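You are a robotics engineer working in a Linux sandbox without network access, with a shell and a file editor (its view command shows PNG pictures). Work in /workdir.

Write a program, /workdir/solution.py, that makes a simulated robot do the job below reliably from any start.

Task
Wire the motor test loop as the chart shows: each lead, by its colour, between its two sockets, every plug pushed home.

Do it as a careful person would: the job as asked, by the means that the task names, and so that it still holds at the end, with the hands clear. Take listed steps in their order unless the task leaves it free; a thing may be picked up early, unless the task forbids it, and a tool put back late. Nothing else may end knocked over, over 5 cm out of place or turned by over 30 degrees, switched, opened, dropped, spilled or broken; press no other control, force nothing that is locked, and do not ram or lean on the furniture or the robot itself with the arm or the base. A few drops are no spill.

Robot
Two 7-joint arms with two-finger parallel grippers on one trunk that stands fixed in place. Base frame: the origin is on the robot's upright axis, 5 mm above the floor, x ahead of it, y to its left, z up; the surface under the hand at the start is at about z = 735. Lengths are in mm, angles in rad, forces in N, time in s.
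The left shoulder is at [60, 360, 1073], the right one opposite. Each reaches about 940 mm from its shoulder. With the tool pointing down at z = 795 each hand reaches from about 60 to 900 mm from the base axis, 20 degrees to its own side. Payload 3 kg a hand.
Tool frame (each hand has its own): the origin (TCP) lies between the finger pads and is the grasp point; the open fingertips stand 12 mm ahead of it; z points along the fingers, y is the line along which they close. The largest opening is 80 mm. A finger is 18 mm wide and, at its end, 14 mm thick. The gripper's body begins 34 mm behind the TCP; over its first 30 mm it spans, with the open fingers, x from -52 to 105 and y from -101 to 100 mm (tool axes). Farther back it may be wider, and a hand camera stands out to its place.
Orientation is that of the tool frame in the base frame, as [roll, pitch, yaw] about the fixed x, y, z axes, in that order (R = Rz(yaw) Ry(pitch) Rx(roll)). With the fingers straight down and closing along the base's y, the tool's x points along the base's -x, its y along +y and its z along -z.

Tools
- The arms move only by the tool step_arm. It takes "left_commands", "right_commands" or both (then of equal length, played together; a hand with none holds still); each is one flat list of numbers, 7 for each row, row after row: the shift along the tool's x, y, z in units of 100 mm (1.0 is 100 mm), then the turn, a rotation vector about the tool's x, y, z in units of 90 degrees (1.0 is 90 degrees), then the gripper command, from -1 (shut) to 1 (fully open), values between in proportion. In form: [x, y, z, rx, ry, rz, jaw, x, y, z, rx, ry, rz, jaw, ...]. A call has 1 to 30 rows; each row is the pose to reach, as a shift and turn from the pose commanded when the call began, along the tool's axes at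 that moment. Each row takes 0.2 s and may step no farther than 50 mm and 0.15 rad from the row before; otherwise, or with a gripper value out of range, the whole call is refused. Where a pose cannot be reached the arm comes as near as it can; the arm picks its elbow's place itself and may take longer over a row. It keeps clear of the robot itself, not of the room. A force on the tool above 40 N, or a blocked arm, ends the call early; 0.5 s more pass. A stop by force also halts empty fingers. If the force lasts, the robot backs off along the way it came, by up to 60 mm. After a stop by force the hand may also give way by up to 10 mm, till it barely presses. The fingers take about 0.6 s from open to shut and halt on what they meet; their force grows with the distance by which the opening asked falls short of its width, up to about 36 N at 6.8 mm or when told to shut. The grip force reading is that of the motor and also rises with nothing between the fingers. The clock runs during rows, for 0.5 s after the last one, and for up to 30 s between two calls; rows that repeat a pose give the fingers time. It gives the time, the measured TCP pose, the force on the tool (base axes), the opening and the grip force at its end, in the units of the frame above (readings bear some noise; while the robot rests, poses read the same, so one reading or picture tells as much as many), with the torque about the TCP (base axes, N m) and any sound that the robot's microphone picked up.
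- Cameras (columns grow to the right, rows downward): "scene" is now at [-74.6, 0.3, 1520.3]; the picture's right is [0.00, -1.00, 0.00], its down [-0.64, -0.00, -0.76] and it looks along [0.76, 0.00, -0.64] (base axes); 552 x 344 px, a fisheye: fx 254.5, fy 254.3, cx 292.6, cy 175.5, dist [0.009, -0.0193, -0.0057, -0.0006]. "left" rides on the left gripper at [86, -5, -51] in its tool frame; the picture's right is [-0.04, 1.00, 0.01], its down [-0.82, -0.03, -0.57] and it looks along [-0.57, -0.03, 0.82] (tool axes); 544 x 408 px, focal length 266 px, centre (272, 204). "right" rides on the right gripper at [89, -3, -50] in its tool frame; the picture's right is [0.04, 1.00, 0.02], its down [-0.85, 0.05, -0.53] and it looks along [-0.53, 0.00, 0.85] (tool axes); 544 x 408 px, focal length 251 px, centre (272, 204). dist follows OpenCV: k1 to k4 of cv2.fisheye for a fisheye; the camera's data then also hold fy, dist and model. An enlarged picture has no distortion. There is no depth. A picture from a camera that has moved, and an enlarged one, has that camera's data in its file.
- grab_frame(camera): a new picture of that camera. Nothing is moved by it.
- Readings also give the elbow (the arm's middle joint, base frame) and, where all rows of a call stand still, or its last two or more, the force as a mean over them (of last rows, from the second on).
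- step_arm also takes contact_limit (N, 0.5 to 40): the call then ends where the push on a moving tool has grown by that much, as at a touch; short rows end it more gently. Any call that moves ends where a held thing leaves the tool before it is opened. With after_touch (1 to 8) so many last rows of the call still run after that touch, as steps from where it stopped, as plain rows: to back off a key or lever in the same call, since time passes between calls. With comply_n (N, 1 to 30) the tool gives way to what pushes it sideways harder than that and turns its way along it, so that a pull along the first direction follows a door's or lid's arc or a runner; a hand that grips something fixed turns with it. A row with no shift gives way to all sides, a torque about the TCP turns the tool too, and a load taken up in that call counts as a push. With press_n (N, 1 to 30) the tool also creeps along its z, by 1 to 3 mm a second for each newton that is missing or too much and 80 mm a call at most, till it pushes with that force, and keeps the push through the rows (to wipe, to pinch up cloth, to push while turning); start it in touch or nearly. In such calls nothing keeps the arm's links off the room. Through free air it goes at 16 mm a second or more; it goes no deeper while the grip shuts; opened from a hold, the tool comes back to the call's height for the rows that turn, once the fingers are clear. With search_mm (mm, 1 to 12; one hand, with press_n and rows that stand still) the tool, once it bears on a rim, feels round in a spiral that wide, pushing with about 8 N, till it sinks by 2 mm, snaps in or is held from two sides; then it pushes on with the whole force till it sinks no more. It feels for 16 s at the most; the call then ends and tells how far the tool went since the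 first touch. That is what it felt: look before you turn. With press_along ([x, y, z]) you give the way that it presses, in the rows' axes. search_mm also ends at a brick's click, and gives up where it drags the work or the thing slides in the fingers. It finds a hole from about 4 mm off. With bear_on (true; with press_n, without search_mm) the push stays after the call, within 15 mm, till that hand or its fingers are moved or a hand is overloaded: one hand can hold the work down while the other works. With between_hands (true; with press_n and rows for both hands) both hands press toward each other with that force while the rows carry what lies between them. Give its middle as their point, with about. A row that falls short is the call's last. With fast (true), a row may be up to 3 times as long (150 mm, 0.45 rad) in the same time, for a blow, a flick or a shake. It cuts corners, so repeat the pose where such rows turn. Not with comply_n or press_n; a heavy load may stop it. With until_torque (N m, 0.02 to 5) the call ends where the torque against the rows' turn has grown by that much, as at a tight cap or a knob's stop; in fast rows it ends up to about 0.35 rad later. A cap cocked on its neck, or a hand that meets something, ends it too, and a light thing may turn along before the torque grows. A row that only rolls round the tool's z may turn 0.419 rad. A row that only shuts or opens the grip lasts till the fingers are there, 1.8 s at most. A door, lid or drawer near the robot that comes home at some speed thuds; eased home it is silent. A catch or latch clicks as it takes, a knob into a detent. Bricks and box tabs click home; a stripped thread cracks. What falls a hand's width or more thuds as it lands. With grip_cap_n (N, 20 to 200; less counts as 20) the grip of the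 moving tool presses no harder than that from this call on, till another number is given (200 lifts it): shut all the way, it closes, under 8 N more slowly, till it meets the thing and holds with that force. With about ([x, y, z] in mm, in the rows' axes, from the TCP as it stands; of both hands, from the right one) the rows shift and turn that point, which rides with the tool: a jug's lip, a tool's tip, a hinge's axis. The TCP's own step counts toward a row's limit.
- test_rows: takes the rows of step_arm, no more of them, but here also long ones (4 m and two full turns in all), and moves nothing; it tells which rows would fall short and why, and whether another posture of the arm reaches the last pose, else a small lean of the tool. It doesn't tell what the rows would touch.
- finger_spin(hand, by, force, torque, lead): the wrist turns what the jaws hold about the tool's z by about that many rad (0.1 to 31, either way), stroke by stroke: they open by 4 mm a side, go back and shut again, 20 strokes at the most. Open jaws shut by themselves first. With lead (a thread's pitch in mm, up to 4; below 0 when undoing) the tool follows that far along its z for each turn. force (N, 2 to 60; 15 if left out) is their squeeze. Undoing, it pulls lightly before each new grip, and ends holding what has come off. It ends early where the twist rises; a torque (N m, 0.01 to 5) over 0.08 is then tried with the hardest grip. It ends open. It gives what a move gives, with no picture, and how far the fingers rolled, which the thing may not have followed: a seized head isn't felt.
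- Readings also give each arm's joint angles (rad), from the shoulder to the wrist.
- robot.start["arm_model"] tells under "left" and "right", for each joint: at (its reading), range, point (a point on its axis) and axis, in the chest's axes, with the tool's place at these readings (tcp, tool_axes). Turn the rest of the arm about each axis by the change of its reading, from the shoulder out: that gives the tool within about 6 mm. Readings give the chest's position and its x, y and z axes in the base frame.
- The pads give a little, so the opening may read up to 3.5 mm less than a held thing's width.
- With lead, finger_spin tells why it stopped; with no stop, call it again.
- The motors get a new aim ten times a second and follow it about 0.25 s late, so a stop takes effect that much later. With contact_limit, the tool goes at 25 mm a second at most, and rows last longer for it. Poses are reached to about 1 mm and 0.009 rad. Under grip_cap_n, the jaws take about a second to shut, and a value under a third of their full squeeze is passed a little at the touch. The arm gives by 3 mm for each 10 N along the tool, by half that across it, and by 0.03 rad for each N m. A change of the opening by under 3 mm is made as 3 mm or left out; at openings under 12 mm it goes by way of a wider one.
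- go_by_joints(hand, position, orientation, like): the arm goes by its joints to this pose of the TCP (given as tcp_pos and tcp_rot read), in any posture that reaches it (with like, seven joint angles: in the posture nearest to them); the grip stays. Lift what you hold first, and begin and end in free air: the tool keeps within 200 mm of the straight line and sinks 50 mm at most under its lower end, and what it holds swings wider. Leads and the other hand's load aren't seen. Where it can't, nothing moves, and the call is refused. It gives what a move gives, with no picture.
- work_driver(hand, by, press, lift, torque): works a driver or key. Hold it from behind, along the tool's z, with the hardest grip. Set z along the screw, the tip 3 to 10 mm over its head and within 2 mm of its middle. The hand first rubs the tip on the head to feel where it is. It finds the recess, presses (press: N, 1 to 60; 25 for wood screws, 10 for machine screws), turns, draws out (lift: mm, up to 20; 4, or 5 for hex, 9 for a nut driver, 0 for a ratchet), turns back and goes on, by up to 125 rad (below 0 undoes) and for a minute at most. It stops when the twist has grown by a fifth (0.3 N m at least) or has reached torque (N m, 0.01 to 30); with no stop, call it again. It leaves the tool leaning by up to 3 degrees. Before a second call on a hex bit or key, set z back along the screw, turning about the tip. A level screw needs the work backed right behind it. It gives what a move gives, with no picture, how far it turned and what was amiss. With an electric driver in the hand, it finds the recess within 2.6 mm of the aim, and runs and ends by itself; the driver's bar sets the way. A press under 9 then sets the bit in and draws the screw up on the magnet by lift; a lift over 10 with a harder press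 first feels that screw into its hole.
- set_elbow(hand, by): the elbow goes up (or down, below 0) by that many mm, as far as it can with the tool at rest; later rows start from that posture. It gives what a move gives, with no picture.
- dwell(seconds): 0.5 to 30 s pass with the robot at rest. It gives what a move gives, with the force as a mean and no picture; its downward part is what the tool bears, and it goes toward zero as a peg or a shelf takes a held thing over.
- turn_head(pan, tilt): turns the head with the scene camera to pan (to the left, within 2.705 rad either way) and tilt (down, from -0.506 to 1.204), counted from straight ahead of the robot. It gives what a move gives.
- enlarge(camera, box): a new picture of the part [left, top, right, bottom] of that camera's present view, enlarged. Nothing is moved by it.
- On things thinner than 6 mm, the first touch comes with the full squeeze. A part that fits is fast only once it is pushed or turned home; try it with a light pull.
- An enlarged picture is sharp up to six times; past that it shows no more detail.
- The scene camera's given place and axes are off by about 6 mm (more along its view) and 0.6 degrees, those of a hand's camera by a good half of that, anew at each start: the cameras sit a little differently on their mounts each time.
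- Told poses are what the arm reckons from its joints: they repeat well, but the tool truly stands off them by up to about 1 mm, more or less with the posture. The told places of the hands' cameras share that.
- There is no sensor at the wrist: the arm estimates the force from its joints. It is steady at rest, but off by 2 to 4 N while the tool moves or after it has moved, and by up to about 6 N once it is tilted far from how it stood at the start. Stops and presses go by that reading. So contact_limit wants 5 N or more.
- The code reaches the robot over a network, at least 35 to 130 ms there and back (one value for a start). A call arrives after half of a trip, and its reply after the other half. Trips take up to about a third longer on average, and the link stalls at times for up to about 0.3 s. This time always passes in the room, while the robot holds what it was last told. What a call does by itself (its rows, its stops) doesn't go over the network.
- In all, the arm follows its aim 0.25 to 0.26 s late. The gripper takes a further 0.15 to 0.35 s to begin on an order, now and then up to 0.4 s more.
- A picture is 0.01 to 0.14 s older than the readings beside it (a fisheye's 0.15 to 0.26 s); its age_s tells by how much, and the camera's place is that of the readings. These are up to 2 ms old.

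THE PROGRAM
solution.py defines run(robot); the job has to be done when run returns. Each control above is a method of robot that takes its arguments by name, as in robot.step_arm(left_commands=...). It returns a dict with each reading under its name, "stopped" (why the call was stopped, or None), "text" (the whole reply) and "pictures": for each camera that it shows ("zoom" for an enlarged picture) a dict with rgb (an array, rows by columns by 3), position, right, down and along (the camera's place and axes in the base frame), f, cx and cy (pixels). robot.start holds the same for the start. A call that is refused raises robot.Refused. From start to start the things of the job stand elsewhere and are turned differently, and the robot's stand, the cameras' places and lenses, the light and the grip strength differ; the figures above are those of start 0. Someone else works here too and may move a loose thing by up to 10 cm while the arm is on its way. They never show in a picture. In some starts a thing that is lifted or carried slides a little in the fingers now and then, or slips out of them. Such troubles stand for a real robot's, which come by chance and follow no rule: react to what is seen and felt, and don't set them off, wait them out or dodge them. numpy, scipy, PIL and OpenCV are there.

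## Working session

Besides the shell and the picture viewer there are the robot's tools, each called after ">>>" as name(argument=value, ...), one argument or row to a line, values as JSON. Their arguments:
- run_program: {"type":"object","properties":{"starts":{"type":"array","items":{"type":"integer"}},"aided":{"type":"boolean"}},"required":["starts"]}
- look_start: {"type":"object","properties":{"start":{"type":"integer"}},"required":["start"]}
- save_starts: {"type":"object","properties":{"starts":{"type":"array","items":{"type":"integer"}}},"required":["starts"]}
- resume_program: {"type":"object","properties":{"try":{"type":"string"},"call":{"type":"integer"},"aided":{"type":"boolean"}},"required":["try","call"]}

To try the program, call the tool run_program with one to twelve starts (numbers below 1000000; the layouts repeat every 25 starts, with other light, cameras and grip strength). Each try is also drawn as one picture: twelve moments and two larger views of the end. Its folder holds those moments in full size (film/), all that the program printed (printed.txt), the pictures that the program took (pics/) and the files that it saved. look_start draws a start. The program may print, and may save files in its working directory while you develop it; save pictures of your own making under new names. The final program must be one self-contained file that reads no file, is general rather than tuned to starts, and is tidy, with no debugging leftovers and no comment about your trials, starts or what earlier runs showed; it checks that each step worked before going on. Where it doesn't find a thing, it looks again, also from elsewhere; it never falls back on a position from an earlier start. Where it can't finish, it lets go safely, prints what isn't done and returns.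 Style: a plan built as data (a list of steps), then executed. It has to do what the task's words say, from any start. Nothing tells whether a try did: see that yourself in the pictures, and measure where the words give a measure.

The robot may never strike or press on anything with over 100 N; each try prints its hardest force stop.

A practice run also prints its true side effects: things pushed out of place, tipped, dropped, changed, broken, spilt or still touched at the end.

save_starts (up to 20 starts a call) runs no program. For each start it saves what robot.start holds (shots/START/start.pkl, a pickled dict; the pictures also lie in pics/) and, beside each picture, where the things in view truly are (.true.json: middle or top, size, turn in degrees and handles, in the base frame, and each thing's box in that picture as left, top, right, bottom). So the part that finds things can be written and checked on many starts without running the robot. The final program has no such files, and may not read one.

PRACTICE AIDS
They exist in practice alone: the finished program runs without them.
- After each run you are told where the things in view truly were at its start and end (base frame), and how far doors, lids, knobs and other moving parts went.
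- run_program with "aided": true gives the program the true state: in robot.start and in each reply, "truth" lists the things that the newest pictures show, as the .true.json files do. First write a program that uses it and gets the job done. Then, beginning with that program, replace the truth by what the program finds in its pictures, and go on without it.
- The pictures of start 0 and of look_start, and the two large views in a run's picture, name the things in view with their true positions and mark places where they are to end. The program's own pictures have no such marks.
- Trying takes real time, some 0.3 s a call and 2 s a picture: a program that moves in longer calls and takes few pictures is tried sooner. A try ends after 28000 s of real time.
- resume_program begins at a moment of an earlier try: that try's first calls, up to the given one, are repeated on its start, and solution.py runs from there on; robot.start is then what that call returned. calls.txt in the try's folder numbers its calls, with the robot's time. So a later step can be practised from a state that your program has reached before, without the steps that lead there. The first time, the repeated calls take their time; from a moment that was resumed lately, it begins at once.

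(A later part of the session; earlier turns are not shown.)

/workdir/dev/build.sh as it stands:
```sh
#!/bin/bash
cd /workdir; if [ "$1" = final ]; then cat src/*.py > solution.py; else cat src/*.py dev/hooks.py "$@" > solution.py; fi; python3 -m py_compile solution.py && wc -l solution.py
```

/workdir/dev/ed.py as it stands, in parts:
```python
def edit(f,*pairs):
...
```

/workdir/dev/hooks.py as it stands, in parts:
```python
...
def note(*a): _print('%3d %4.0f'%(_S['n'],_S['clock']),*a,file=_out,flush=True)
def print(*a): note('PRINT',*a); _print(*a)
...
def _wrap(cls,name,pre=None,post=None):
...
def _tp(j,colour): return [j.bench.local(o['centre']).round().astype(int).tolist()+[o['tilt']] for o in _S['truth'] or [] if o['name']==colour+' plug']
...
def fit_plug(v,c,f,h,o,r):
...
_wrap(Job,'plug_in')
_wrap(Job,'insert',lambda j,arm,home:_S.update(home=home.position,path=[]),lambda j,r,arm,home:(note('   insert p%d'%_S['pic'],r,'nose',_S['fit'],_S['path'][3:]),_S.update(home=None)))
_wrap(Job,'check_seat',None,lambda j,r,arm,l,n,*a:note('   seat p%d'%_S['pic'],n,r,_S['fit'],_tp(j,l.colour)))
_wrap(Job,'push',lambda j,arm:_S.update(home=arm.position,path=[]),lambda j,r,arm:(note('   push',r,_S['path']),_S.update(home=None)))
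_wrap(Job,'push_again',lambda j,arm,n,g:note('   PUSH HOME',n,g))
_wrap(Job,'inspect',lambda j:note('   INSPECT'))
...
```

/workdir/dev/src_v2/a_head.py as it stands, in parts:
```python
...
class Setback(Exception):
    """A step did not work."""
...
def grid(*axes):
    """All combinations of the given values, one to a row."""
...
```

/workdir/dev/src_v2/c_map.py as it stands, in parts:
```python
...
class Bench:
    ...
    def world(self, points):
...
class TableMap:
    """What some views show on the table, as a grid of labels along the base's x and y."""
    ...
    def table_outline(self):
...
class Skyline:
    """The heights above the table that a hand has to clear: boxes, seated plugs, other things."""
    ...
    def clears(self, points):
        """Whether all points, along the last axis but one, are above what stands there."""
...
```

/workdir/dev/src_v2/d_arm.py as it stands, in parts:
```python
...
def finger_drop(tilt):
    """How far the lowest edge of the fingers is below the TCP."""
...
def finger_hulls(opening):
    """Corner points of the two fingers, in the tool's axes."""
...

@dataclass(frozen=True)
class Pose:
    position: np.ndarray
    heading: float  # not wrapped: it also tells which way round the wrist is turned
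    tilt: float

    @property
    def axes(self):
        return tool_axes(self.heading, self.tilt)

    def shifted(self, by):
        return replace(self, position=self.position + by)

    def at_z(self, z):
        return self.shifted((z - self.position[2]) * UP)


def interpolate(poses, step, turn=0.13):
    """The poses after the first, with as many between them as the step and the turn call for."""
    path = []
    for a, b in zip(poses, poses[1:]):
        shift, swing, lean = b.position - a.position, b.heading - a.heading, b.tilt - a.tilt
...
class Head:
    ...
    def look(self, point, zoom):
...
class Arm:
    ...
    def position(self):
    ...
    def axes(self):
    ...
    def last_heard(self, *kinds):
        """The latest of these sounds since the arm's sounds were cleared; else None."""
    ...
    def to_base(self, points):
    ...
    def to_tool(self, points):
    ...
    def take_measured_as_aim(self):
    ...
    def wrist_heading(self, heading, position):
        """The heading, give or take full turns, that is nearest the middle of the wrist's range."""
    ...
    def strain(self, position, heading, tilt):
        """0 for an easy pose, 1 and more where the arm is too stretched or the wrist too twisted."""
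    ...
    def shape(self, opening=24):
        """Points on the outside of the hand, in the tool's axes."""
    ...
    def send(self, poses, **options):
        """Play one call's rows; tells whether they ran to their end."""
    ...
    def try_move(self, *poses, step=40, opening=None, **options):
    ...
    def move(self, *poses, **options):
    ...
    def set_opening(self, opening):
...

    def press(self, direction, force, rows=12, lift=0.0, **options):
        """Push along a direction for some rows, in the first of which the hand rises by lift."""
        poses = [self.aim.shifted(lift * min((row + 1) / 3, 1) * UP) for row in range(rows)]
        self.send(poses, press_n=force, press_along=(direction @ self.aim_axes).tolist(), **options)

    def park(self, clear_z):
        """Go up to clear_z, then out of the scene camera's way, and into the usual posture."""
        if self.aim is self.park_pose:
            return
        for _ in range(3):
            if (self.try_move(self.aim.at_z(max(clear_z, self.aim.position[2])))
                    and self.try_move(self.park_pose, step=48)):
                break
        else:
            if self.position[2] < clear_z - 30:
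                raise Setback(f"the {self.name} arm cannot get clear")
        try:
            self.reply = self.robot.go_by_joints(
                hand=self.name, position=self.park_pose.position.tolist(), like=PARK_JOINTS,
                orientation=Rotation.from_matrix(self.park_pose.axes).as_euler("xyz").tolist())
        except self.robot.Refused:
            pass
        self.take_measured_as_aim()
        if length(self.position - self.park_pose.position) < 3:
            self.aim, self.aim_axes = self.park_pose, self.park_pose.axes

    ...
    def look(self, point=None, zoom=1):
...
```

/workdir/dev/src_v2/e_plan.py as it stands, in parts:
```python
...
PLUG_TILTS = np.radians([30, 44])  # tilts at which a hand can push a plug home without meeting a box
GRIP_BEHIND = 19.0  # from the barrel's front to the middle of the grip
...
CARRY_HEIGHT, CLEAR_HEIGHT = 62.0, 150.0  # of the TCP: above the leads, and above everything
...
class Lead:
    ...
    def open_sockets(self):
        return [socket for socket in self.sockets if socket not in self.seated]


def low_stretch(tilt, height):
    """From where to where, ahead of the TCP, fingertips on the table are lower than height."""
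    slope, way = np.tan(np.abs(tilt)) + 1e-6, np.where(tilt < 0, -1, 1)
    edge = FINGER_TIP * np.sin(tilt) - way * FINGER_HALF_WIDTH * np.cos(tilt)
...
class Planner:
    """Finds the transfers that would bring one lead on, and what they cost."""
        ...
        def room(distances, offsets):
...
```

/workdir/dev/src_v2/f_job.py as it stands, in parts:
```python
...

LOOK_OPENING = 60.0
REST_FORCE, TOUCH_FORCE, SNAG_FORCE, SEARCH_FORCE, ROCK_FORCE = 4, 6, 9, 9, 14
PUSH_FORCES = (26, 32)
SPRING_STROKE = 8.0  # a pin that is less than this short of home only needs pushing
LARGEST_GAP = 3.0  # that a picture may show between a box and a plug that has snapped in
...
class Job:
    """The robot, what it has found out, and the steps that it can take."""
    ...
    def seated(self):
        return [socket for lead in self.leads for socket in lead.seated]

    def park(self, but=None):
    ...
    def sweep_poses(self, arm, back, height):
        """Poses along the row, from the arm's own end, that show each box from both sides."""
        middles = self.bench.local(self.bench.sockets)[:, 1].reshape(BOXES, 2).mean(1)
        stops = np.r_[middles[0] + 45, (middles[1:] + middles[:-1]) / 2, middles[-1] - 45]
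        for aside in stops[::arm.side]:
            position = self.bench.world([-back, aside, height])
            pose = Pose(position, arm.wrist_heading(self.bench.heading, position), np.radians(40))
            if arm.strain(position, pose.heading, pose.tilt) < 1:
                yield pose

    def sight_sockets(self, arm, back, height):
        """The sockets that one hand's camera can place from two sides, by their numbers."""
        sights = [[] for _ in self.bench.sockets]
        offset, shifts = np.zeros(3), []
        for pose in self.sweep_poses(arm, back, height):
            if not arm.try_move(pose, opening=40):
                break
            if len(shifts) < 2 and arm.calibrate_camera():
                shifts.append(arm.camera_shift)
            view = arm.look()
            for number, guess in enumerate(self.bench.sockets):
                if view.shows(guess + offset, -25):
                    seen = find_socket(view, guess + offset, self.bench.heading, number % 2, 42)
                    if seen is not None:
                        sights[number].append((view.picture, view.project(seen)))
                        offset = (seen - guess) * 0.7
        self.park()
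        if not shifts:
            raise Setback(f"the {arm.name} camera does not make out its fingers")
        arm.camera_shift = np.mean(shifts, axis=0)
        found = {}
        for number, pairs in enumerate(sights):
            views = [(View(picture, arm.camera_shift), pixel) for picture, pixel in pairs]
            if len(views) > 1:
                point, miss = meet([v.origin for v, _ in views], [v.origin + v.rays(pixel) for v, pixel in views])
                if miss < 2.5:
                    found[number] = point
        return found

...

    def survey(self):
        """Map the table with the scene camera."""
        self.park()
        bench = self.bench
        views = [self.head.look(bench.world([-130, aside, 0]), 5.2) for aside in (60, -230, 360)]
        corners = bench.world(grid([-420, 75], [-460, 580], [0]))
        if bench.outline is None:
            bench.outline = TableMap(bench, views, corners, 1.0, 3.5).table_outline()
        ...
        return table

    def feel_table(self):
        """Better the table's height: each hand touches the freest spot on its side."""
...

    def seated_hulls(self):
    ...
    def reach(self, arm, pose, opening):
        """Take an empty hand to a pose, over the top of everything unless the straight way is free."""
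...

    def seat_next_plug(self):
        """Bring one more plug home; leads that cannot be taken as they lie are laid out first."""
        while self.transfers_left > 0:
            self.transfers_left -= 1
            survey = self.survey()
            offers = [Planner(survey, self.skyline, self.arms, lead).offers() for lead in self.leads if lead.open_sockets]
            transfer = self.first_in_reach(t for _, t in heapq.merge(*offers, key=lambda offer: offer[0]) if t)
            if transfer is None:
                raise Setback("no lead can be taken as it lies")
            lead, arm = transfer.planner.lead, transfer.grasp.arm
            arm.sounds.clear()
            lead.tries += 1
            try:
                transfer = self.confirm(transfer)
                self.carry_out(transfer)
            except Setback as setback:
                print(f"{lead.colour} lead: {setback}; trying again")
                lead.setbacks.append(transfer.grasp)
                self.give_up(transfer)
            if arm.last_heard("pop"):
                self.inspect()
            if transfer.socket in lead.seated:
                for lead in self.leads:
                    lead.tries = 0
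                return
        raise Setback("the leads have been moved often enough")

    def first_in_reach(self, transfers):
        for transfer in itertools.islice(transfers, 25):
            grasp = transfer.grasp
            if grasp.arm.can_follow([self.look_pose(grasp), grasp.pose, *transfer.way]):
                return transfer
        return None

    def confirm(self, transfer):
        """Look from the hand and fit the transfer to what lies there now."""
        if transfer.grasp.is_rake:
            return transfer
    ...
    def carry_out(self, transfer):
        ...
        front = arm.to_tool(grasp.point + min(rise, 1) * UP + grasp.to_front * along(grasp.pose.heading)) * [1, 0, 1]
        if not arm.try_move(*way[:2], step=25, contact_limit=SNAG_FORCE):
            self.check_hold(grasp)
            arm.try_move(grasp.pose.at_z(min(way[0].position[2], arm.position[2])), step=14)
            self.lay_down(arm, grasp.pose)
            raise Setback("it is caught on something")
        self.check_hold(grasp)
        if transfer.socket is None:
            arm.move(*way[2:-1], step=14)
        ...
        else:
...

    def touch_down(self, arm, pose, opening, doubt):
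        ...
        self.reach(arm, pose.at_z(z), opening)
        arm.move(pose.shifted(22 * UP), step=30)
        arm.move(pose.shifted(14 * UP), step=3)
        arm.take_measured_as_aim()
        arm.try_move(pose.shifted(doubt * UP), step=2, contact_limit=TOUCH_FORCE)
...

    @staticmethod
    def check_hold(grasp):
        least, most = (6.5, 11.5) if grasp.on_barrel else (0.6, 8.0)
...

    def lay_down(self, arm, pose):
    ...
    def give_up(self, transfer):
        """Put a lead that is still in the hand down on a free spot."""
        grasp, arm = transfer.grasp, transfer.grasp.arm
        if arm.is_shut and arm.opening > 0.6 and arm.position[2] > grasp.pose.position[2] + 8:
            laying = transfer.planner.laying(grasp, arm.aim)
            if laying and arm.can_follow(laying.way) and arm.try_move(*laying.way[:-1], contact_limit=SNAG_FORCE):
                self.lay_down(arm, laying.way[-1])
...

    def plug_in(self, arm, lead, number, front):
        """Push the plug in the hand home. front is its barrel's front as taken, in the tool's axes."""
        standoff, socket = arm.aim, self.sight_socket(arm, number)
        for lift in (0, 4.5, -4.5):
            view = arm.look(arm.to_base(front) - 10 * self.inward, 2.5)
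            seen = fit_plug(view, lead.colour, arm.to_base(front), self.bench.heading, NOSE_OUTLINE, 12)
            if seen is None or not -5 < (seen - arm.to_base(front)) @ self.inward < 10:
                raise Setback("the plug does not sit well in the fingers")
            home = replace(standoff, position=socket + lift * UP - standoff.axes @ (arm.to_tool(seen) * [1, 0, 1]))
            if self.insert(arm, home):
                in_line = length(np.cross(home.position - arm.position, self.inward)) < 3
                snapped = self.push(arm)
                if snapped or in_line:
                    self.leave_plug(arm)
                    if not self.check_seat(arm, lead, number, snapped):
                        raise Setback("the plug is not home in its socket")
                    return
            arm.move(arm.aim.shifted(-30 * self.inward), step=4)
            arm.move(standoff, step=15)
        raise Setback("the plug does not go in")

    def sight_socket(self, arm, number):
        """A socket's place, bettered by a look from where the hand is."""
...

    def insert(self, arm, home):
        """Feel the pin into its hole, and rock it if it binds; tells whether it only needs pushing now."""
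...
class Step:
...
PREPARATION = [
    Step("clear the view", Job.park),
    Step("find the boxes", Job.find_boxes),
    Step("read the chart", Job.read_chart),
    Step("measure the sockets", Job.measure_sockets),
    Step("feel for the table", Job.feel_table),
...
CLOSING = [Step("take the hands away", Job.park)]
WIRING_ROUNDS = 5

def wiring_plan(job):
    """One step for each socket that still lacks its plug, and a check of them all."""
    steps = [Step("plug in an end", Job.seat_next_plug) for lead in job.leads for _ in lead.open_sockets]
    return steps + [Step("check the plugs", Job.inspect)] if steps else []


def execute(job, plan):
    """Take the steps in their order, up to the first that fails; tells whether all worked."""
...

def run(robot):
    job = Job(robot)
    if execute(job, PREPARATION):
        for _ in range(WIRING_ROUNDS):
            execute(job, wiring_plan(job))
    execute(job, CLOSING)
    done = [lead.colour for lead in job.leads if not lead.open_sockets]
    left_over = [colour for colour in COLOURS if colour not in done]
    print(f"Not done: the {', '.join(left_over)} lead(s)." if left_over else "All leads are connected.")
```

```bash
cd /workdir && python3 - <<'E'
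exec(open('/workdir/dev/ed.py').read())
edit('src/d_arm.py',
'''        return self.shifted((z - self.position[2]) * UP)
''','''        return self.shifted((z - self.position[2]) * UP)

    def leaned(self, by, about):
        """The pose after tilting further about a fixed point."""
        pose = replace(self, tilt=self.tilt + by)
        return replace(pose, position=about + pose.axes @ self.axes.T @ (self.position - about))
''',
('    def press(self','    def park('),
'''    def press(self, direction, force, rows, to=None, **options):
        """Push along a direction for some rows, in the first of which the hand may go to another pose."""
        poses = interpolate([self.aim, to or self.aim], 0.5)
        poses += poses[-1:] * (rows - len(poses))
        self.send(poses, press_n=force, press_along=(direction @ self.aim_axes).tolist(), **options)

''')
edit('src/e_plan.py',
('@dataclass(frozen=True)\nclass Seat','@dataclass\nclass Lead'),
'''@dataclass
class Seat:
    """What is known of a plug that an arm has put into a socket."""
    arm: Arm
    snapped: bool = False
    is_home: bool = False


''',
'''        return [socket for socket in self.sockets if socket not in self.seated]
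''','''        return [socket for socket in self.sockets if socket not in self.seated]

    @property
    def is_connected(self):
        return not self.open_sockets and all(seat.is_home for seat in self.seated.values())
''')
edit('src/f_job.py',
('REST_FORCE, TOUCH','SPRING_STROKE'),
'''SIDE_FORCE, REST_FORCE, TOUCH_FORCE, SNAG_FORCE, SEARCH_FORCE, PULL_FORCE = 2, 4, 6, 9, 10, 18
PUSHES = ((26, 0.0), (28, 0.035), (28, -0.07), (30, 0.035))  # the force, and how far the hand leans meanwhile
''',
('    def survey(self','    def feel_table'),
'''    def survey(self, arm=None):
        """Map the table with the scene camera, or one side of it with that arm's camera."""
        self.park()
        bench, hulls = self.bench, self.seated_hulls()
        if arm is None:
            views = [self.head.look(bench.world([-130, aside, 0]), 5.2) for aside in (60, -230, 360)]
        else:
            middle = bench.world([-140, 55 + arm.side * 190, 0])
            arm.move(self.facing_boxes(arm, middle + 350 * UP, np.radians(35)), opening=80)
            views = [arm.look(middle + aside * bench.axes[1], 2) for aside in (0, -220, 220)]
            hulls += [arm.to_base(finger) for finger in finger_hulls(arm.opening)]
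            self.park()
        corners = bench.world(grid([-420, 75], [-460, 580], [0]))
        if bench.outline is None:
            bench.outline = TableMap(bench, views, corners, 1.0, 3.5).table_outline()
        table = TableMap(bench, views, corners, 1.0, 3.5, hulls)
        self.skyline = Skyline(bench, table, self.seated)
        return table

''',
'''        return [socket for lead in self.leads for socket in lead.seated]
''','''        return {socket: seat for lead in self.leads for socket, seat in lead.seated.items()}

    def facing_boxes(self, arm, position, tilt):
        return Pose(position, arm.wrist_heading(self.bench.heading, position), tilt)
''',
'''            position = self.bench.world([-back, aside, height])
            pose = Pose(position, arm.wrist_heading(self.bench.heading, position), np.radians(40))
            if arm.strain(position, pose.heading, pose.tilt) < 1:
''','''            pose = self.facing_boxes(arm, self.bench.world([-back, aside, height]), LOOK_TILT)
            if arm.strain(pose.position, pose.heading, pose.tilt) < 1:
''',
'LOOK_OPENING = 60.0\n','LOOK_OPENING, LOOK_TILT = 60.0, np.radians(40)\n',
('    def seat_next_plug','    def first_in_reach'),
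'''    def seat_next_plug(self):
        """Bring one more plug home; leads that cannot be taken as they lie are laid out first."""
        while self.transfers_left > 0:
            self.transfers_left -= 1
            transfer = self.choose_transfer()
            lead, arm = transfer.planner.lead, transfer.grasp.arm
            arm.sounds.clear()
            lead.tries += 1
            try:
                transfer = self.confirm(transfer)
                self.carry_out(transfer)
            except Setback as setback:
                print(f"{lead.colour} lead: {setback}; trying again")
                lead.setbacks.append(transfer.grasp)
                self.give_up(transfer)
            if arm.last_heard("pop"):
                for seat in self.seated.values():
                    seat.is_home = False
                self.inspect()
            elif transfer.socket in lead.seated:
                self.check_seat(lead, transfer.socket)
            if transfer.socket in lead.seated:
                for lead in self.leads:
                    lead.tries = 0
                return
        raise Setback("the leads have been moved often enough")

    def choose_transfer(self):
        for onlooker in (None, *self.arms):
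            survey = self.survey(onlooker)
            offers = [Planner(survey, self.skyline, self.arms, lead).offers() for lead in self.leads if lead.open_sockets]
            transfer = self.first_in_reach(t for _, t in heapq.merge(*offers, key=lambda offer: offer[0]) if t)
            if transfer:
                return transfer
        raise Setback("no lead can be taken as it lies")

''',
'''        if not arm.try_move(*way[:2], step=25, contact_limit=SNAG_FORCE):
            self.check_hold(grasp)
            arm.try_move(grasp.pose.at_z(min(way[0].position[2], arm.position[2])), step=14)
            self.lay_down(arm, grasp.pose)
            raise Setback("it is caught on something")
        self.check_hold(grasp)
''','''        self.draw_out(grasp, *way[:2])
''',
'''    @staticmethod
    def check_hold''','''    def draw_out(self, grasp, above, goal):
        """Lift the lead and take it to goal; it is put back if it holds the hand back twice."""
        arm = grasp.arm
        for _ in range(2):
            lifted = arm.aim.at_z(max(above.position[2], arm.position[2]))
            arrived = arm.try_move(lifted, goal, step=25, contact_limit=SNAG_FORCE)
            self.check_hold(grasp)
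            if arrived:
                return
        arm.try_move(grasp.pose.at_z(min(above.position[2], arm.position[2])), step=14)
        self.lay_down(arm, grasp.pose)
        raise Setback("it is caught on something")

    @staticmethod
    def check_hold''',
'''        arm.move(pose.shifted(22 * UP), step=30)
        arm.move(pose.shifted(14 * UP), step=3)
''','''        arm.move(pose.at_z(self.bench.table_z + CARRY_HEIGHT), step=30)
        arm.move(pose.shifted(14 * UP), step=4)
''',
'''        grasp, arm = transfer.grasp, transfer.grasp.arm
        if arm.is_shut and arm.opening''','''        grasp, arm = transfer.grasp, transfer.grasp.arm
        if arm.is_shut and transfer.socket in self.seated:
            self.leave_plug(arm)
        if arm.is_shut and arm.opening''',
('    def plug_in','    def sight_socket'),
'''    def plug_in(self, arm, lead, number, front):
        """Push the plug in the hand home. front is its barrel's front as taken, in the tool's axes."""
        standoff, socket = arm.aim, self.sight_socket(arm, number)
        for lift in (0, 4.5, -4.5):
            view = arm.look(arm.to_base(front) - 10 * self.inward, 2.5)
            seen = fit_plug(view, lead.colour, arm.to_base(front), self.bench.heading, NOSE_OUTLINE, 12)
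            if seen is None or not -5 < (seen - arm.to_base(front)) @ self.inward < 10:
                raise Setback("the plug does not sit well in the fingers")
            home = replace(standoff, position=socket - standoff.axes @ (arm.to_tool(seen) * [1, 0, 1]))
            seat = lead.seated[number] = Seat(arm)
            if self.insert(arm, socket, home, lift):
                seat.snapped = seat.is_home = self.push(arm, socket)
                self.leave_plug(arm)
                return
            arm.move(arm.aim.shifted(-25 * self.inward), step=2, contact_limit=PULL_FORCE)
            del lead.seated[number]
            arm.move(standoff, step=15)
        raise Setback("the plug does not go in")

''',
('    def insert','@dataclass(frozen=True)\nclass Step'),
'''    def insert(self, arm, socket, home, lift):
        """Feel the pin into its hole, starting higher by lift; tells whether it only needs pushing now.

        A plug that is not level in the fingers binds, and is leaned till it slides.
        """
        def short():
            return (home.position - arm.position) @ self.inward

        aim = home.shifted(lift * UP)
        arm.move(aim.shifted(-(PIN + 22) * self.inward), step=15)
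        for gap in (12, 4):
            arm.move(aim.shifted(-(PIN + gap) * self.inward), step=2.5)
            arm.take_measured_as_aim()
        arm.try_move(aim, step=1.5, contact_limit=TOUCH_FORCE)
        if short() > SPRING_STROKE:
            arm.press(self.inward, SEARCH_FORCE, 3, search_mm=5)
        for lean in np.copysign(1, arm.position[2] - home.position[2]) * np.radians([3, 3, 3, 3, -15, -3]):
            if SPRING_STROKE < short() < PIN - 1.5:
                self.press_leaning(arm, socket, SEARCH_FORCE, 8, lean)
        return short() < SPRING_STROKE

    def press_leaning(self, arm, socket, force, rows, lean):
        """Press into a socket, giving way to all sides, and lean about it if there is room."""
        pose = arm.aim.leaned(lean, socket)
        has_room = self.skyline.clears(pose.position + arm.shape()[arm.shape()[:, 2] < -30] @ pose.axes.T)
        arm.press(self.inward, force, rows, pose if has_room else None, comply_n=SIDE_FORCE)

    def push(self, arm, socket):
        """Push the held plug, then ease off lest the hand jump as it opens; tells whether it snapped in."""
        for force, lean in PUSHES:
            self.press_leaning(arm, socket, force, 14, lean)
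            if arm.last_heard("snap", "pop") == "snap":
                break
        arm.press(self.inward, REST_FORCE, 8, comply_n=SIDE_FORCE)
        return arm.last_heard("snap", "pop") == "snap"

    def leave_plug(self, arm):
        arm.set_opening(19)
        arm.move(arm.aim.shifted(22 * UP - 6 * self.inward), step=8)

    def seat_pose(self, arm, number, back, height, tilt):
        """A pose facing a socket, back from it and above it."""
        return self.facing_boxes(arm, self.sockets_for[arm][number] - back * self.inward + height * UP, tilt)

    def seat_gap(self, arm, colour, number):
        """How far a plug of this colour is seen to stand out of a socket; None if there is none."""
        socket = self.sockets_for[arm][number]
        for back in (60, 85):
            self.reach(arm, self.seat_pose(arm, number, back, 55, LOOK_TILT), 40)
            view = arm.look(socket - 20 * self.inward, 3)
            front = fit_plug(view, colour, socket - 5 * self.inward, self.bench.heading, TAIL_OUTLINE, 9)
            if front is not None:
                return (socket - front) @ self.inward
        return None

    def check_seat(self, lead, number):
        """Look at a socket that should have the lead's plug, and push that again if it may not be home."""
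        seat = lead.seated[number]
        for _ in range(2):
            gap = self.seat_gap(seat.arm, lead.colour, number)
            if gap is None and not seat.is_home:
                print(f"{lead.colour} lead: a plug is not in its socket; trying again")
                del lead.seated[number]
            if gap is None or (seat.is_home and gap < LARGEST_GAP):
                return
            seat.snapped = seat.is_home = self.push_again(seat.arm, number, gap) or seat.snapped

    def push_again(self, arm, number, gap):
        """Take a new hold of a plug in a socket, and push; tells whether it snapped in."""
        tilt = PLUG_TILTS[0]
        pose = self.seat_pose(arm, number, gap + GRIP_BEHIND + 4, finger_drop(tilt) - PLUG_RADIUS - 3, tilt)
        arm.move(pose.shifted(25 * UP), opening=20)
        arm.try_move(pose, step=3, contact_limit=TOUCH_FORCE)
        arm.sounds.clear()
        arm.set_opening(0)
        snapped = self.push(arm, self.sockets_for[arm][number])
        self.leave_plug(arm)
        return snapped

    def inspect(self):
        """Look again at every plug that has been put in."""
        for arm, number, lead in itertools.product(self.arms, range(2 * BOXES), self.leads):
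            if number in lead.seated and lead.seated[number].arm is arm:
                self.park(but=arm)
                self.check_seat(lead, number)


''',
('def wiring_plan','def execute'),
'''def wiring_plan(job):
    """One step for each socket that still lacks its plug, and a check of them all."""
    steps = [Step("plug in an end", Job.seat_next_plug) for lead in job.leads for _ in lead.open_sockets]
    return steps + [Step("check the plugs", Job.inspect)]


''',
('def run(robot)',None),
'''def run(robot):
    job = Job(robot)
    if execute(job, PREPARATION):
        for _ in range(WIRING_ROUNDS):
            if job.unconnected and job.transfers_left:
                execute(job, wiring_plan(job))
    execute(job, CLOSING)
    print(f"Not done: the {', '.join(job.unconnected)} lead(s)." if job.unconnected else "All leads are connected.")
''',
'''    def facing_boxes''','''    @property
    def unconnected(self):
        done = [lead.colour for lead in self.leads if lead.is_connected]
        return [colour for colour in COLOURS if colour not in done]

    def facing_boxes''')
edit('dev/hooks.py',
("_wrap(Job,'insert'","_wrap(Job,'push_again'"),
'''_wrap(Job,'insert',lambda j,arm,s,home,l:_S.update(home=home.position,path=[]),lambda j,r,*a:(note('   insert p%d'%_S['pic'],r,'nose',_S['fit'],_S['path'][3:]),_S.update(home=None)))
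_wrap(Job,'check_seat',None,lambda j,r,l,n:note('   seat p%d'%_S['pic'],n,n in l.seated and l.seated[n].is_home,_S['fit'],_tp(j,l.colour)))
_wrap(Job,'push',lambda j,arm,s:_S.update(home=arm.position,path=[]),lambda j,r,*a:(note('   push',r,_S['path']),_S.update(home=None)))
''')
E
dev/build.sh
```

```text
1801 solution.py
```

>>> run_program(
  starts=[6,10,11,13,14,16,18,19],
  aided=true,
)

```text
start 6: the program ran to its end; ended at 1890 s after 1137 calls; force stops 0; side effects: none; picture: runs/031_start6/film.png
truly, at the start (base frame, mm): red test lead middle [679.0, 44.0, 745.0]; red plug middle [654.0, 281.0, 748.0], turned 1.0 degrees; red plug middle [640.0, -183.0, 748.0], turned 147.0 degrees; yellow test lead middle [558.0, 55.0, 746.0]; yellow plug middle [616.0, 267.0, 749.0], turned -122.0 degrees; yellow plug middle [518.0, -178.0, 748.0], turned 7.0 degrees; green test lead middle [750.0, 101.0, 746.0]; green plug middle [729.0, 325.0, 748.0], turned -29.0 degrees; green plug middle [704.0, -125.0, 748.0], turned 160.0 degrees; blue test lead middle [602.0, -23.0, 745.0]; blue plug middle [579.0, 209.0, 748.0], turned -138.0 degrees; blue plug middle [604.0, -260.0, 748.0], turned 16.0 degrees; black test lead middle [730.0, -1.0, 745.0]; black plug middle [679.0, 233.0, 748.0], turned 168.0 degrees; black plug middle [749.0, -238.0, 748.0], turned 1.0 degrees; orange fuse link middle [675.0, 496.0, 755.0], turned -54.0 degrees
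truly, at the end (base frame, mm): red test lead middle [676.0, 242.0, 756.0]; red plug middle [779.0, 132.0, 774.0], turned -91.0 degrees; yellow test lead middle [631.0, 20.0, 751.0]; yellow plug middle [535.0, 177.0, 748.0], turned -17.0 degrees; yellow plug middle [776.0, -128.0, 774.0], turned 89.0 degrees; green test lead middle [653.0, -164.0, 754.0]; green plug middle [777.0, -83.0, 774.0], turned -88.0 degrees; green plug middle [775.0, -258.0, 774.0], turned -93.0 degrees; blue test lead middle [659.0, -107.0, 754.0]; blue plug middle [777.0, 2.0, 774.0], turned -86.0 degrees; blue plug middle [776.0, -213.0, 774.0], turned 90.0 degrees; black test lead middle [668.0, 171.0, 753.0]; black plug middle [778.0, 47.0, 774.0], turned -89.0 degrees; black plug middle [780.0, 307.0, 774.0], turned 93.0 degrees; orange fuse link middle [675.0, 496.0, 755.0], turned -54.0 degrees; black dimmer knob middle [661.0, 543.0, 750.0], turned -131.0 degrees
truly, parts that move: brown spares box lid flap turns from 90 (shut) to 0 (open) degrees: 0 at the start, 0 to 0 on the way, 0 at the end; brown spares box lid turns from 90 (shut) to 0 (open) degrees: 0 at the start, 0 to 0 on the way, 0 at the end; brown spares box left lid wing turns from 90 (shut) to 0 (open) degrees: 0 at the start, 0 to 0 on the way, 0 at the end; brown spares box right lid wing turns from 90 (shut) to 0 (open) degrees: 0 at the start, 0 to 0 on the way, 0 at the end
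yellow lead: seen from close by, it cannot be taken there; trying again
yellow lead: seen from close by, it cannot be taken there; trying again
yellow lead: seen from close by, it cannot be taken there; trying again
yellow lead: seen from close by, it cannot be taken there; trying again
yellow lead: seen from close by, it cannot be taken there; trying again
Could not plug in an end: the leads have been moved often enough
Not done: the yellow lead(s).

start 10: the program ran to its end; ended at 946 s after 487 calls; force stops 0; side effects: none; picture: runs/031_start10/film.png
truly, at the start (base frame, mm): red test lead middle [680.0, 160.0, 746.0]; red plug middle [567.0, 356.0, 749.0], turned -156.0 degrees; red plug middle [636.0, -50.0, 749.0], turned 139.0 degrees; yellow test lead middle [572.0, -30.0, 747.0]; yellow plug middle [596.0, 209.0, 749.0], turned 153.0 degrees; yellow plug middle [523.0, -260.0, 749.0], turned -35.0 degrees; green test lead middle [722.0, 151.0, 747.0]; green plug middle [640.0, 354.0, 749.0], turned -137.0 degrees; green plug middle [753.0, -59.0, 749.0], turned 30.0 degrees; blue test lead middle [549.0, -29.0, 746.0]; blue plug middle [536.0, 204.0, 749.0], turned -2.0 degrees; blue plug middle [596.0, -259.0, 749.0], turned -166.0 degrees; black test lead middle [755.0, -24.0, 746.0]; black plug middle [765.0, 219.0, 749.0], turned 177.0 degrees; black plug middle [725.0, -261.0, 749.0], turned -21.0 degrees; orange fuse link middle [662.0, 464.0, 757.0], turned -63.0 degrees
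truly, at the end (base frame, mm): red test lead middle [644.0, 179.0, 756.0]; red plug middle [765.0, 266.0, 777.0], turned 88.0 degrees; red plug middle [768.0, 135.0, 777.0], turned -93.0 degrees; yellow test lead middle [666.0, 23.0, 758.0]; yellow plug middle [774.0, -124.0, 777.0], turned 92.0 degrees; green test lead middle [663.0, -195.0, 762.0]; green plug middle [773.0, -77.0, 777.0], turned 90.0 degrees; green plug middle [777.0, -254.0, 777.0], turned 91.0 degrees; blue test lead middle [654.0, -88.0, 760.0]; blue plug middle [776.0, -207.0, 778.0], turned -87.0 degrees; black test lead middle [657.0, 177.0, 756.0]; black plug middle [764.0, 312.0, 777.0], turned -88.0 degrees; black plug middle [770.0, 53.0, 777.0], turned 94.0 degrees; orange fuse link middle [662.0, 464.0, 757.0], turned -63.0 degrees; brown spares box lid flap middle [698.0, -562.0, 745.0], turned to 0.0 degrees (shut 90.0, open 0.0); cream outlet module middle [676.0, 629.0, 763.0], turned -100.0 degrees
truly, parts that move: brown spares box lid flap turns from 90 (shut) to 0 (open) degrees: 0 at the start, 0 to 0 on the way, 0 at the end; brown spares box lid turns from 90 (shut) to 0 (open) degrees: 0 at the start, 0 to 0 on the way, 0 at the end; brown spares box right lid wing turns from 90 (shut) to 0 (open) degrees: 0 at the start, 0 to 0 on the way, 0 at the end; brown spares box left lid wing turns from 90 (shut) to 0 (open) degrees: 0 at the start, 0 to 0 on the way, 0 at the end
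All leads are connected.

start 11: the program ran to its end; ended at 915 s after 457 calls; force stops 0; side effects: none; picture: runs/031_start11/film.png
truly, at the start (base frame, mm): red test lead middle [685.0, -2.0, 751.0]; red plug middle [692.0, 223.0, 754.0], turned -143.0 degrees; red plug middle [646.0, -229.0, 754.0], turned 158.0 degrees; yellow test lead middle [527.0, -90.0, 751.0]; yellow plug middle [530.0, 141.0, 754.0], turned 12.0 degrees; yellow plug middle [558.0, -321.0, 754.0], turned -177.0 degrees; green test lead middle [750.0, -34.0, 751.0]; green plug middle [781.0, 198.0, 754.0], turned 28.0 degrees; green plug middle [705.0, -269.0, 757.0], turned 111.0 degrees; blue test lead middle [561.0, -51.0, 751.0]; blue plug middle [641.0, 161.0, 754.0], turned -35.0 degrees; blue plug middle [624.0, -258.0, 754.0], turned -137.0 degrees; black test lead middle [708.0, -125.0, 751.0]; black plug middle [748.0, 111.0, 754.0], turned 168.0 degrees; black plug middle [710.0, -337.0, 754.0], turned -24.0 degrees
truly, at the end (base frame, mm): red test lead middle [675.0, 124.0, 761.0]; red plug middle [789.0, 39.0, 782.0], turned 81.0 degrees; red plug middle [804.0, 168.0, 782.0], turned -98.0 degrees; yellow test lead middle [674.0, -53.0, 762.0]; yellow plug middle [794.0, 86.0, 781.0], turned -93.0 degrees; yellow plug middle [760.0, -219.0, 782.0], turned -98.0 degrees; green test lead middle [648.0, -209.0, 761.0]; green plug middle [745.0, -349.0, 782.0], turned -95.0 degrees; green plug middle [765.0, -173.0, 782.0], turned -97.0 degrees; blue test lead middle [646.0, -178.0, 765.0]; blue plug middle [774.0, -90.0, 782.0], turned 84.0 degrees; blue plug middle [751.0, -302.0, 782.0], turned 83.0 degrees; black test lead middle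 [692.0, 87.0, 761.0]; black plug middle [780.0, -44.0, 782.0], turned 82.0 degrees; black plug middle [809.0, 215.0, 782.0], turned 85.0 degrees; black dimmer knob middle [723.0, 487.0, 757.0], turned -55.0 degrees
truly, parts that move: brown spares box lid flap turns from 90 (shut) to 0 (open) degrees: 0 at the start, 0 to 0 on the way, 0 at the end; brown spares box lid turns from 90 (shut) to 0 (open) degrees: 0 at the start, 0 to 0 on the way, 0 at the end; brown spares box left lid wing turns from 90 (shut) to 0 (open) degrees: 0 at the start, 0 to 0 on the way, 0 at the end; brown spares box right lid wing turns from 90 (shut) to 0 (open) degrees: 0 at the start, 0 to 0 on the way, 0 at the end
All leads are connected.

start 13: the program ran to its end; ended at 863 s after 476 calls; force stops 0; side effects: none; picture: runs/031_start13/film.png
truly, at the start (base frame, mm): red test lead middle [626.0, 238.0, 751.0]; red plug middle [581.0, 458.0, 754.0], turned -131.0 degrees; red plug middle [668.0, 11.0, 754.0], turned -144.0 degrees; yellow test lead middle [567.0, 250.0, 753.0]; yellow plug middle [517.0, 468.0, 754.0], turned -26.0 degrees; yellow plug middle [575.0, 40.0, 754.0], turned -53.0 degrees; green test lead middle [679.0, 229.0, 751.0]; green plug middle [661.0, 468.0, 754.0], turned -11.0 degrees; green plug middle [762.0, 2.0, 754.0], turned -7.0 degrees; blue test lead middle [604.0, 101.0, 751.0]; blue plug middle [608.0, 331.0, 754.0], turned -22.0 degrees; blue plug middle [639.0, -134.0, 754.0], turned -171.0 degrees; black test lead middle [727.0, 80.0, 751.0]; black plug middle [695.0, 305.0, 754.0], turned 36.0 degrees; black plug middle [696.0, -155.0, 754.0], turned -171.0 degrees
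truly, at the end (base frame, mm): red test lead middle [613.0, 298.0, 761.0]; red plug middle [746.0, 264.0, 782.0], turned -78.0 degrees; red plug middle [723.0, 392.0, 782.0], turned -83.0 degrees; yellow test lead middle [663.0, 137.0, 764.0]; yellow plug middle [737.0, 310.0, 782.0], turned -79.0 degrees; yellow plug middle [791.0, 8.0, 782.0], turned -80.0 degrees; green test lead middle [676.0, -53.0, 760.0]; green plug middle [814.0, -120.0, 782.0], turned -82.0 degrees; blue test lead middle [671.0, 5.0, 761.0]; blue plug middle [806.0, -74.0, 782.0], turned 103.0 degrees; black test lead middle [629.0, 291.0, 760.0]; black plug middle [715.0, 438.0, 782.0], turned -79.0 degrees; black plug middle [760.0, 182.0, 782.0], turned -80.0 degrees; black dimmer knob middle [558.0, 619.0, 757.0], turned -57.0 degrees; brown spares box left lid wing middle [700.0, -541.0, 750.0], turned to 0.0 degrees (shut 90.0, open 0.0); white switch module middle [723.0, 639.0, 768.0], turned -87.0 degrees
truly, parts that move: brown spares box left lid wing turns from 90 (shut) to 0 (open) degrees: 0 at the start, 0 to 0 on the way, 0 at the end; brown spares box lid flap turns from 90 (shut) to 0 (open) degrees: 0 at the start, 0 to 0 on the way, 0 at the end; brown spares box left back ear turns from 90 (shut) to 0 (open) degrees: 0 at the start, 0 to 0 on the way, 0 at the end; brown spares box lid turns from 90 (shut) to 0 (open) degrees: 0 at the start, 0 to 0 on the way, 0 at the end; brown spares box right lid wing turns from 90 (shut) to 0 (open) degrees: 0 at the start, 0 to 0 on the way, 0 at the end
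All leads are connected.

start 14: the program ran to its end; ended at 1041 s after 552 calls; force stops 0; side effects: none; picture: runs/031_start14/film.png
truly, at the start (base frame, mm): red test lead middle [697.0, -53.0, 747.0]; red plug middle [655.0, 188.0, 750.0], turned 21.0 degrees; red plug middle [738.0, -293.0, 750.0], turned -172.0 degrees; yellow test lead middle [604.0, -37.0, 747.0]; yellow plug middle [556.0, 169.0, 751.0], turned 37.0 degrees; yellow plug middle [608.0, -260.0, 750.0], turned -136.0 degrees; green test lead middle [726.0, 92.0, 748.0]; green plug middle [700.0, 303.0, 750.0], turned -37.0 degrees; green plug middle [748.0, -144.0, 750.0], turned 175.0 degrees; blue test lead middle [552.0, 26.0, 747.0]; blue plug middle [583.0, 256.0, 750.0], turned 11.0 degrees; blue plug middle [506.0, -185.0, 750.0], turned -132.0 degrees; black test lead middle [694.0, -48.0, 748.0]; black plug middle [730.0, 174.0, 750.0], turned 166.0 degrees; black plug middle [667.0, -258.0, 750.0], turned -157.0 degrees
truly, at the end (base frame, mm): red test lead middle [657.0, 173.0, 766.0]; red plug middle [785.0, 228.0, 778.0], turned 87.0 degrees; yellow test lead middle [668.0, 2.0, 759.0]; yellow plug middle [763.0, -161.0, 778.0], turned -99.0 degrees; green test lead middle [640.0, -197.0, 757.0]; green plug middle [765.0, -114.0, 778.0], turned -93.0 degrees; green plug middle [755.0, -291.0, 778.0], turned -96.0 degrees; blue test lead middle [650.0, -110.0, 758.0]; blue plug middle [758.0, -244.0, 778.0], turned 82.0 degrees; blue plug middle [770.0, -31.0, 778.0], turned -96.0 degrees; black test lead middle [684.0, 185.0, 759.0]; black plug middle [773.0, 16.0, 778.0], turned -96.0 degrees; black dimmer knob middle [708.0, 490.0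, 753.0], turned -102.0 degrees; brown spares box lid flap middle [652.0, -591.0, 746.0], turned to 0.0 degrees (shut 90.0, open 0.0); orange fuse link middle [741.0, 423.0, 758.0], turned -114.0 degrees; brown spares box left lid wing middle [547.0, -673.0, 746.0], turned to 0.0 degrees (shut 90.0, open 0.0)
truly, parts that move: brown spares box lid flap turns from 90 (shut) to 0 (open) degrees: 0 at the start, 0 to 0 on the way, 0 at the end; brown spares box left lid wing turns from 90 (shut) to 0 (open) degrees: 0 at the start, 0 to 0 on the way, 0 at the end; brown spares box lid turns from 90 (shut) to 0 (open) degrees: 0 at the start, 0 to 0 on the way, 0 at the end; brown spares box right lid wing turns from 90 (shut) to 0 (open) degrees: 0 at the start, 0 to 0 on the way, 0 at the end
green lead: it is caught on something; trying again
blue lead: the fingers do not hold it (they are 0.0 mm apart); trying again
All leads are connected.

start 16: the program ran to its end; ended at 1030 s after 531 calls; force stops 0; side effects: none; picture: runs/031_start16/film.png
truly, at the start (base frame, mm): red test lead middle [644.0, 32.0, 739.0]; red plug middle [734.0, 232.0, 742.0], turned -163.0 degrees; red plug middle [612.0, -189.0, 742.0], turned -5.0 degrees; yellow test lead middle [591.0, -50.0, 741.0]; yellow plug middle [628.0, 185.0, 742.0], turned 170.0 degrees; yellow plug middle [527.0, -265.0, 742.0], turned -52.0 degrees; green test lead middle [744.0, 42.0, 739.0]; green plug middle [806.0, 268.0, 742.0], turned 27.0 degrees; green plug middle [643.0, -180.0, 742.0], turned 155.0 degrees; blue test lead middle [564.0, -136.0, 739.0]; blue plug middle [566.0, 108.0, 742.0], turned 178.0 degrees; blue plug middle [556.0, -380.0, 742.0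], turned 1.0 degrees; black test lead middle [697.0, -88.0, 738.0]; black plug middle [734.0, 154.0, 742.0], turned 168.0 degrees; black plug middle [670.0, -331.0, 742.0], turned -4.0 degrees
truly, at the end (base frame, mm): red test lead middle [666.0, 52.0, 749.0]; red plug middle [801.0, 101.0, 770.0], turned -101.0 degrees; red plug middle [776.0, -27.0, 770.0], turned -102.0 degrees; yellow test lead middle [655.0, -113.0, 751.0]; yellow plug middle [785.0, 19.0, 770.0], turned 79.0 degrees; yellow plug middle [728.0, -283.0, 770.0], turned 80.0 degrees; green test lead middle [604.0, -305.0, 751.0]; green plug middle [704.0, -410.0, 770.0], turned 80.0 degrees; green plug middle [737.0, -236.0, 770.0], turned 80.0 degrees; blue test lead middle [617.0, -232.0, 754.0]; blue plug middle [752.0, -155.0, 770.0], turned -102.0 degrees; blue plug middle [713.0, -364.0, 770.0], turned 81.0 degrees; black test lead middle [675.0, 40.0, 748.0]; black plug middle [809.0, 147.0, 770.0], turned -100.0 degrees; black plug middle [761.0, -109.0, 770.0], turned -102.0 degrees; brown spares box lid flap middle [564.0, -695.0, 738.0], turned to 0.0 degrees (shut 90.0, open 0.0)
truly, parts that move: brown spares box lid flap turns from 90 (shut) to 0 (open) degrees: 0 at the start, 0 to 0 on the way, 0 at the end; brown spares box lid turns from 90 (shut) to 0 (open) degrees: 0 at the start, 0 to 0 on the way, 0 at the end; brown spares box left lid wing turns from 90 (shut) to 0 (open) degrees: 0 at the start, 0 to 0 on the way, 0 at the end; brown spares box right lid wing turns from 90 (shut) to 0 (open) degrees: 0 at the start, 0 to 0 on the way, 0 at the end
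red lead: seen from close by, it cannot be taken there; trying again
red lead: the left arm did not get there (out of reach); trying again
red lead: a plug is not in its socket; trying again
All leads are connected.

start 18: the program ran to its end; ended at 1608 s after 798 calls; force stops 0; side effects: none; picture: runs/031_start18/film.png
truly, at the start (base frame, mm): red test lead middle [643.0, 83.0, 743.0]; red plug middle [637.0, 326.0, 746.0], turned 128.0 degrees; red plug middle [648.0, -159.0, 746.0], turned 177.0 degrees; yellow test lead middle [629.0, 73.0, 743.0]; yellow plug middle [664.0, 307.0, 746.0], turned 5.0 degrees; yellow plug middle [597.0, -162.0, 746.0], turned 172.0 degrees; green test lead middle [737.0, -99.0, 743.0]; green plug middle [738.0, 140.0, 746.0], turned -7.0 degrees; green plug middle [686.0, -329.0, 746.0], turned 157.0 degrees; blue test lead middle [606.0, -11.0, 744.0]; blue plug middle [554.0, 219.0, 746.0], turned -141.0 degrees; blue plug middle [600.0, -243.0, 746.0], turned -27.0 degrees; black test lead middle [688.0, -54.0, 743.0]; black plug middle [728.0, 184.0, 746.0], turned 177.0 degrees; black plug middle [676.0, -295.0, 746.0], turned 7.0 degrees; orange fuse link middle [756.0, 462.0, 752.0], turned -36.0 degrees
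truly, at the end (base frame, mm): red test lead middle [680.0, 113.0, 753.0]; red plug middle [794.0, 73.0, 772.0], turned 86.0 degrees; red plug middle [802.0, 203.0, 772.0], turned 87.0 degrees; yellow test lead middle [684.0, -27.0, 754.0]; yellow plug middle [778.0, -186.0, 772.0], turned -95.0 degrees; green test lead middle [656.0, -221.0, 756.0]; green plug middle [770.0, -316.0, 772.0], turned -92.0 degrees; green plug middle [781.0, -142.0, 772.0], turned -95.0 degrees; blue test lead middle [664.0, -161.0, 754.0]; blue plug middle [772.0, -271.0, 772.0], turned -99.0 degrees; blue plug middle [786.0, -56.0, 772.0], turned -92.0 degrees; black test lead middle [686.0, 120.0, 751.0]; black plug middle [789.0, -12.0, 772.0], turned -94.0 degrees; black dimmer knob middle [715.0, 506.0, 749.0], turned -88.0 degrees; orange fuse link middle [756.0, 462.0, 752.0], turned -36.0 degrees; brown spares box lid flap middle [663.0, -617.0, 742.0], turned to 0.0 degrees (shut 90.0, open 0.0)
truly, parts that move: brown spares box lid flap turns from 90 (shut) to 0 (open) degrees: 0 at the start, 0 to 0 on the way, 0 at the end; brown spares box left lid wing turns from 90 (shut) to 0 (open) degrees: 0 at the start, 0 to 0 on the way, 0 at the end; brown spares box lid turns from 90 (shut) to 0 (open) degrees: 0 at the start, 0 to 0 on the way, 0 at the end; brown spares box right lid wing turns from 90 (shut) to 0 (open) degrees: 0 at the start, 0 to 0 on the way, 0 at the end
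green lead: the plug does not go in; trying again
green lead: the plug does not sit well in the fingers; trying again
green lead: the plug does not go in; trying again
green lead: the plug does not go in; trying again
green lead: the plug does not go in; trying again
green lead: the plug does not go in; trying again
All leads are connected.

start 19: the program ran to its end; ended at 866 s after 430 calls; force stops 0; side effects: none; picture: runs/031_start19/film.png
truly, at the start (base frame, mm): red test lead middle [592.0, -5.0, 747.0]; red plug middle [600.0, 209.0, 749.0], turned -53.0 degrees; red plug middle [571.0, -225.0, 749.0], turned 179.0 degrees; yellow test lead middle [519.0, 98.0, 747.0]; yellow plug middle [518.0, 325.0, 749.0], turned -48.0 degrees; yellow plug middle [559.0, -131.0, 749.0], turned -140.0 degrees; green test lead middle [684.0, 72.0, 746.0]; green plug middle [704.0, 286.0, 749.0], turned 67.0 degrees; green plug middle [664.0, -163.0, 749.0], turned 175.0 degrees; blue test lead middle [594.0, 11.0, 747.0]; blue plug middle [588.0, 237.0, 749.0], turned -37.0 degrees; blue plug middle [648.0, -220.0, 749.0], turned 177.0 degrees; black test lead middle [704.0, 25.0, 747.0]; black plug middle [643.0, 254.0, 749.0], turned 9.0 degrees; black plug middle [729.0, -208.0, 749.0], turned -170.0 degrees; orange fuse link middle [637.0, 500.0, 757.0], turned -36.0 degrees
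truly, at the end (base frame, mm): red test lead middle [619.0, 253.0, 756.0]; red plug middle [732.0, 337.0, 776.0], turned -70.0 degrees; yellow test lead middle [664.0, 94.0, 758.0]; yellow plug middle [781.0, -50.0, 776.0], turned -75.0 degrees; green test lead middle [666.0, -110.0, 757.0]; green plug middle [797.0, -179.0, 776.0], turned 99.0 degrees; green plug middle [776.0, -5.0, 776.0], turned 97.0 degrees; blue test lead middle [662.0, -49.0, 755.0]; blue plug middle [792.0, -134.0, 776.0], turned -87.0 degrees; black test lead middle [633.0, 231.0, 755.0]; black plug middle [727.0, 382.0, 776.0], turned 100.0 degrees; orange fuse link middle [637.0, 500.0, 757.0], turned -36.0 degrees; black dimmer knob middle [576.0, 560.0, 752.0], turned -48.0 degrees; white switch module middle [720.0, 527.0, 763.0], turned -47.0 degrees; brown spares box left lid wing middle [661.0, -594.0, 745.0], turned to 0.0 degrees (shut 90.0, open 0.0); red indicator module middle [690.0, 627.0, 760.0], turned -130.0 degrees
truly, parts that move: brown spares box left lid wing turns from 90 (shut) to 0 (open) degrees: 0 at the start, 0 to 0 on the way, 0 at the end; brown spares box lid flap turns from 90 (shut) to 0 (open) degrees: 0 at the start, 0 to 0 on the way, 0 at the end; brown spares box lid turns from 90 (shut) to 0 (open) degrees: 0 at the start, 0 to 0 on the way, 0 at the end; brown spares box right lid wing turns from 90 (shut) to 0 (open) degrees: 0 at the start, 0 to 0 on the way, 0 at the end; brown spares box left back ear turns from 90 (shut) to 0 (open) degrees: 0 at the start, 0 to 0 on the way, 0 at the end
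All leads are connected.
```

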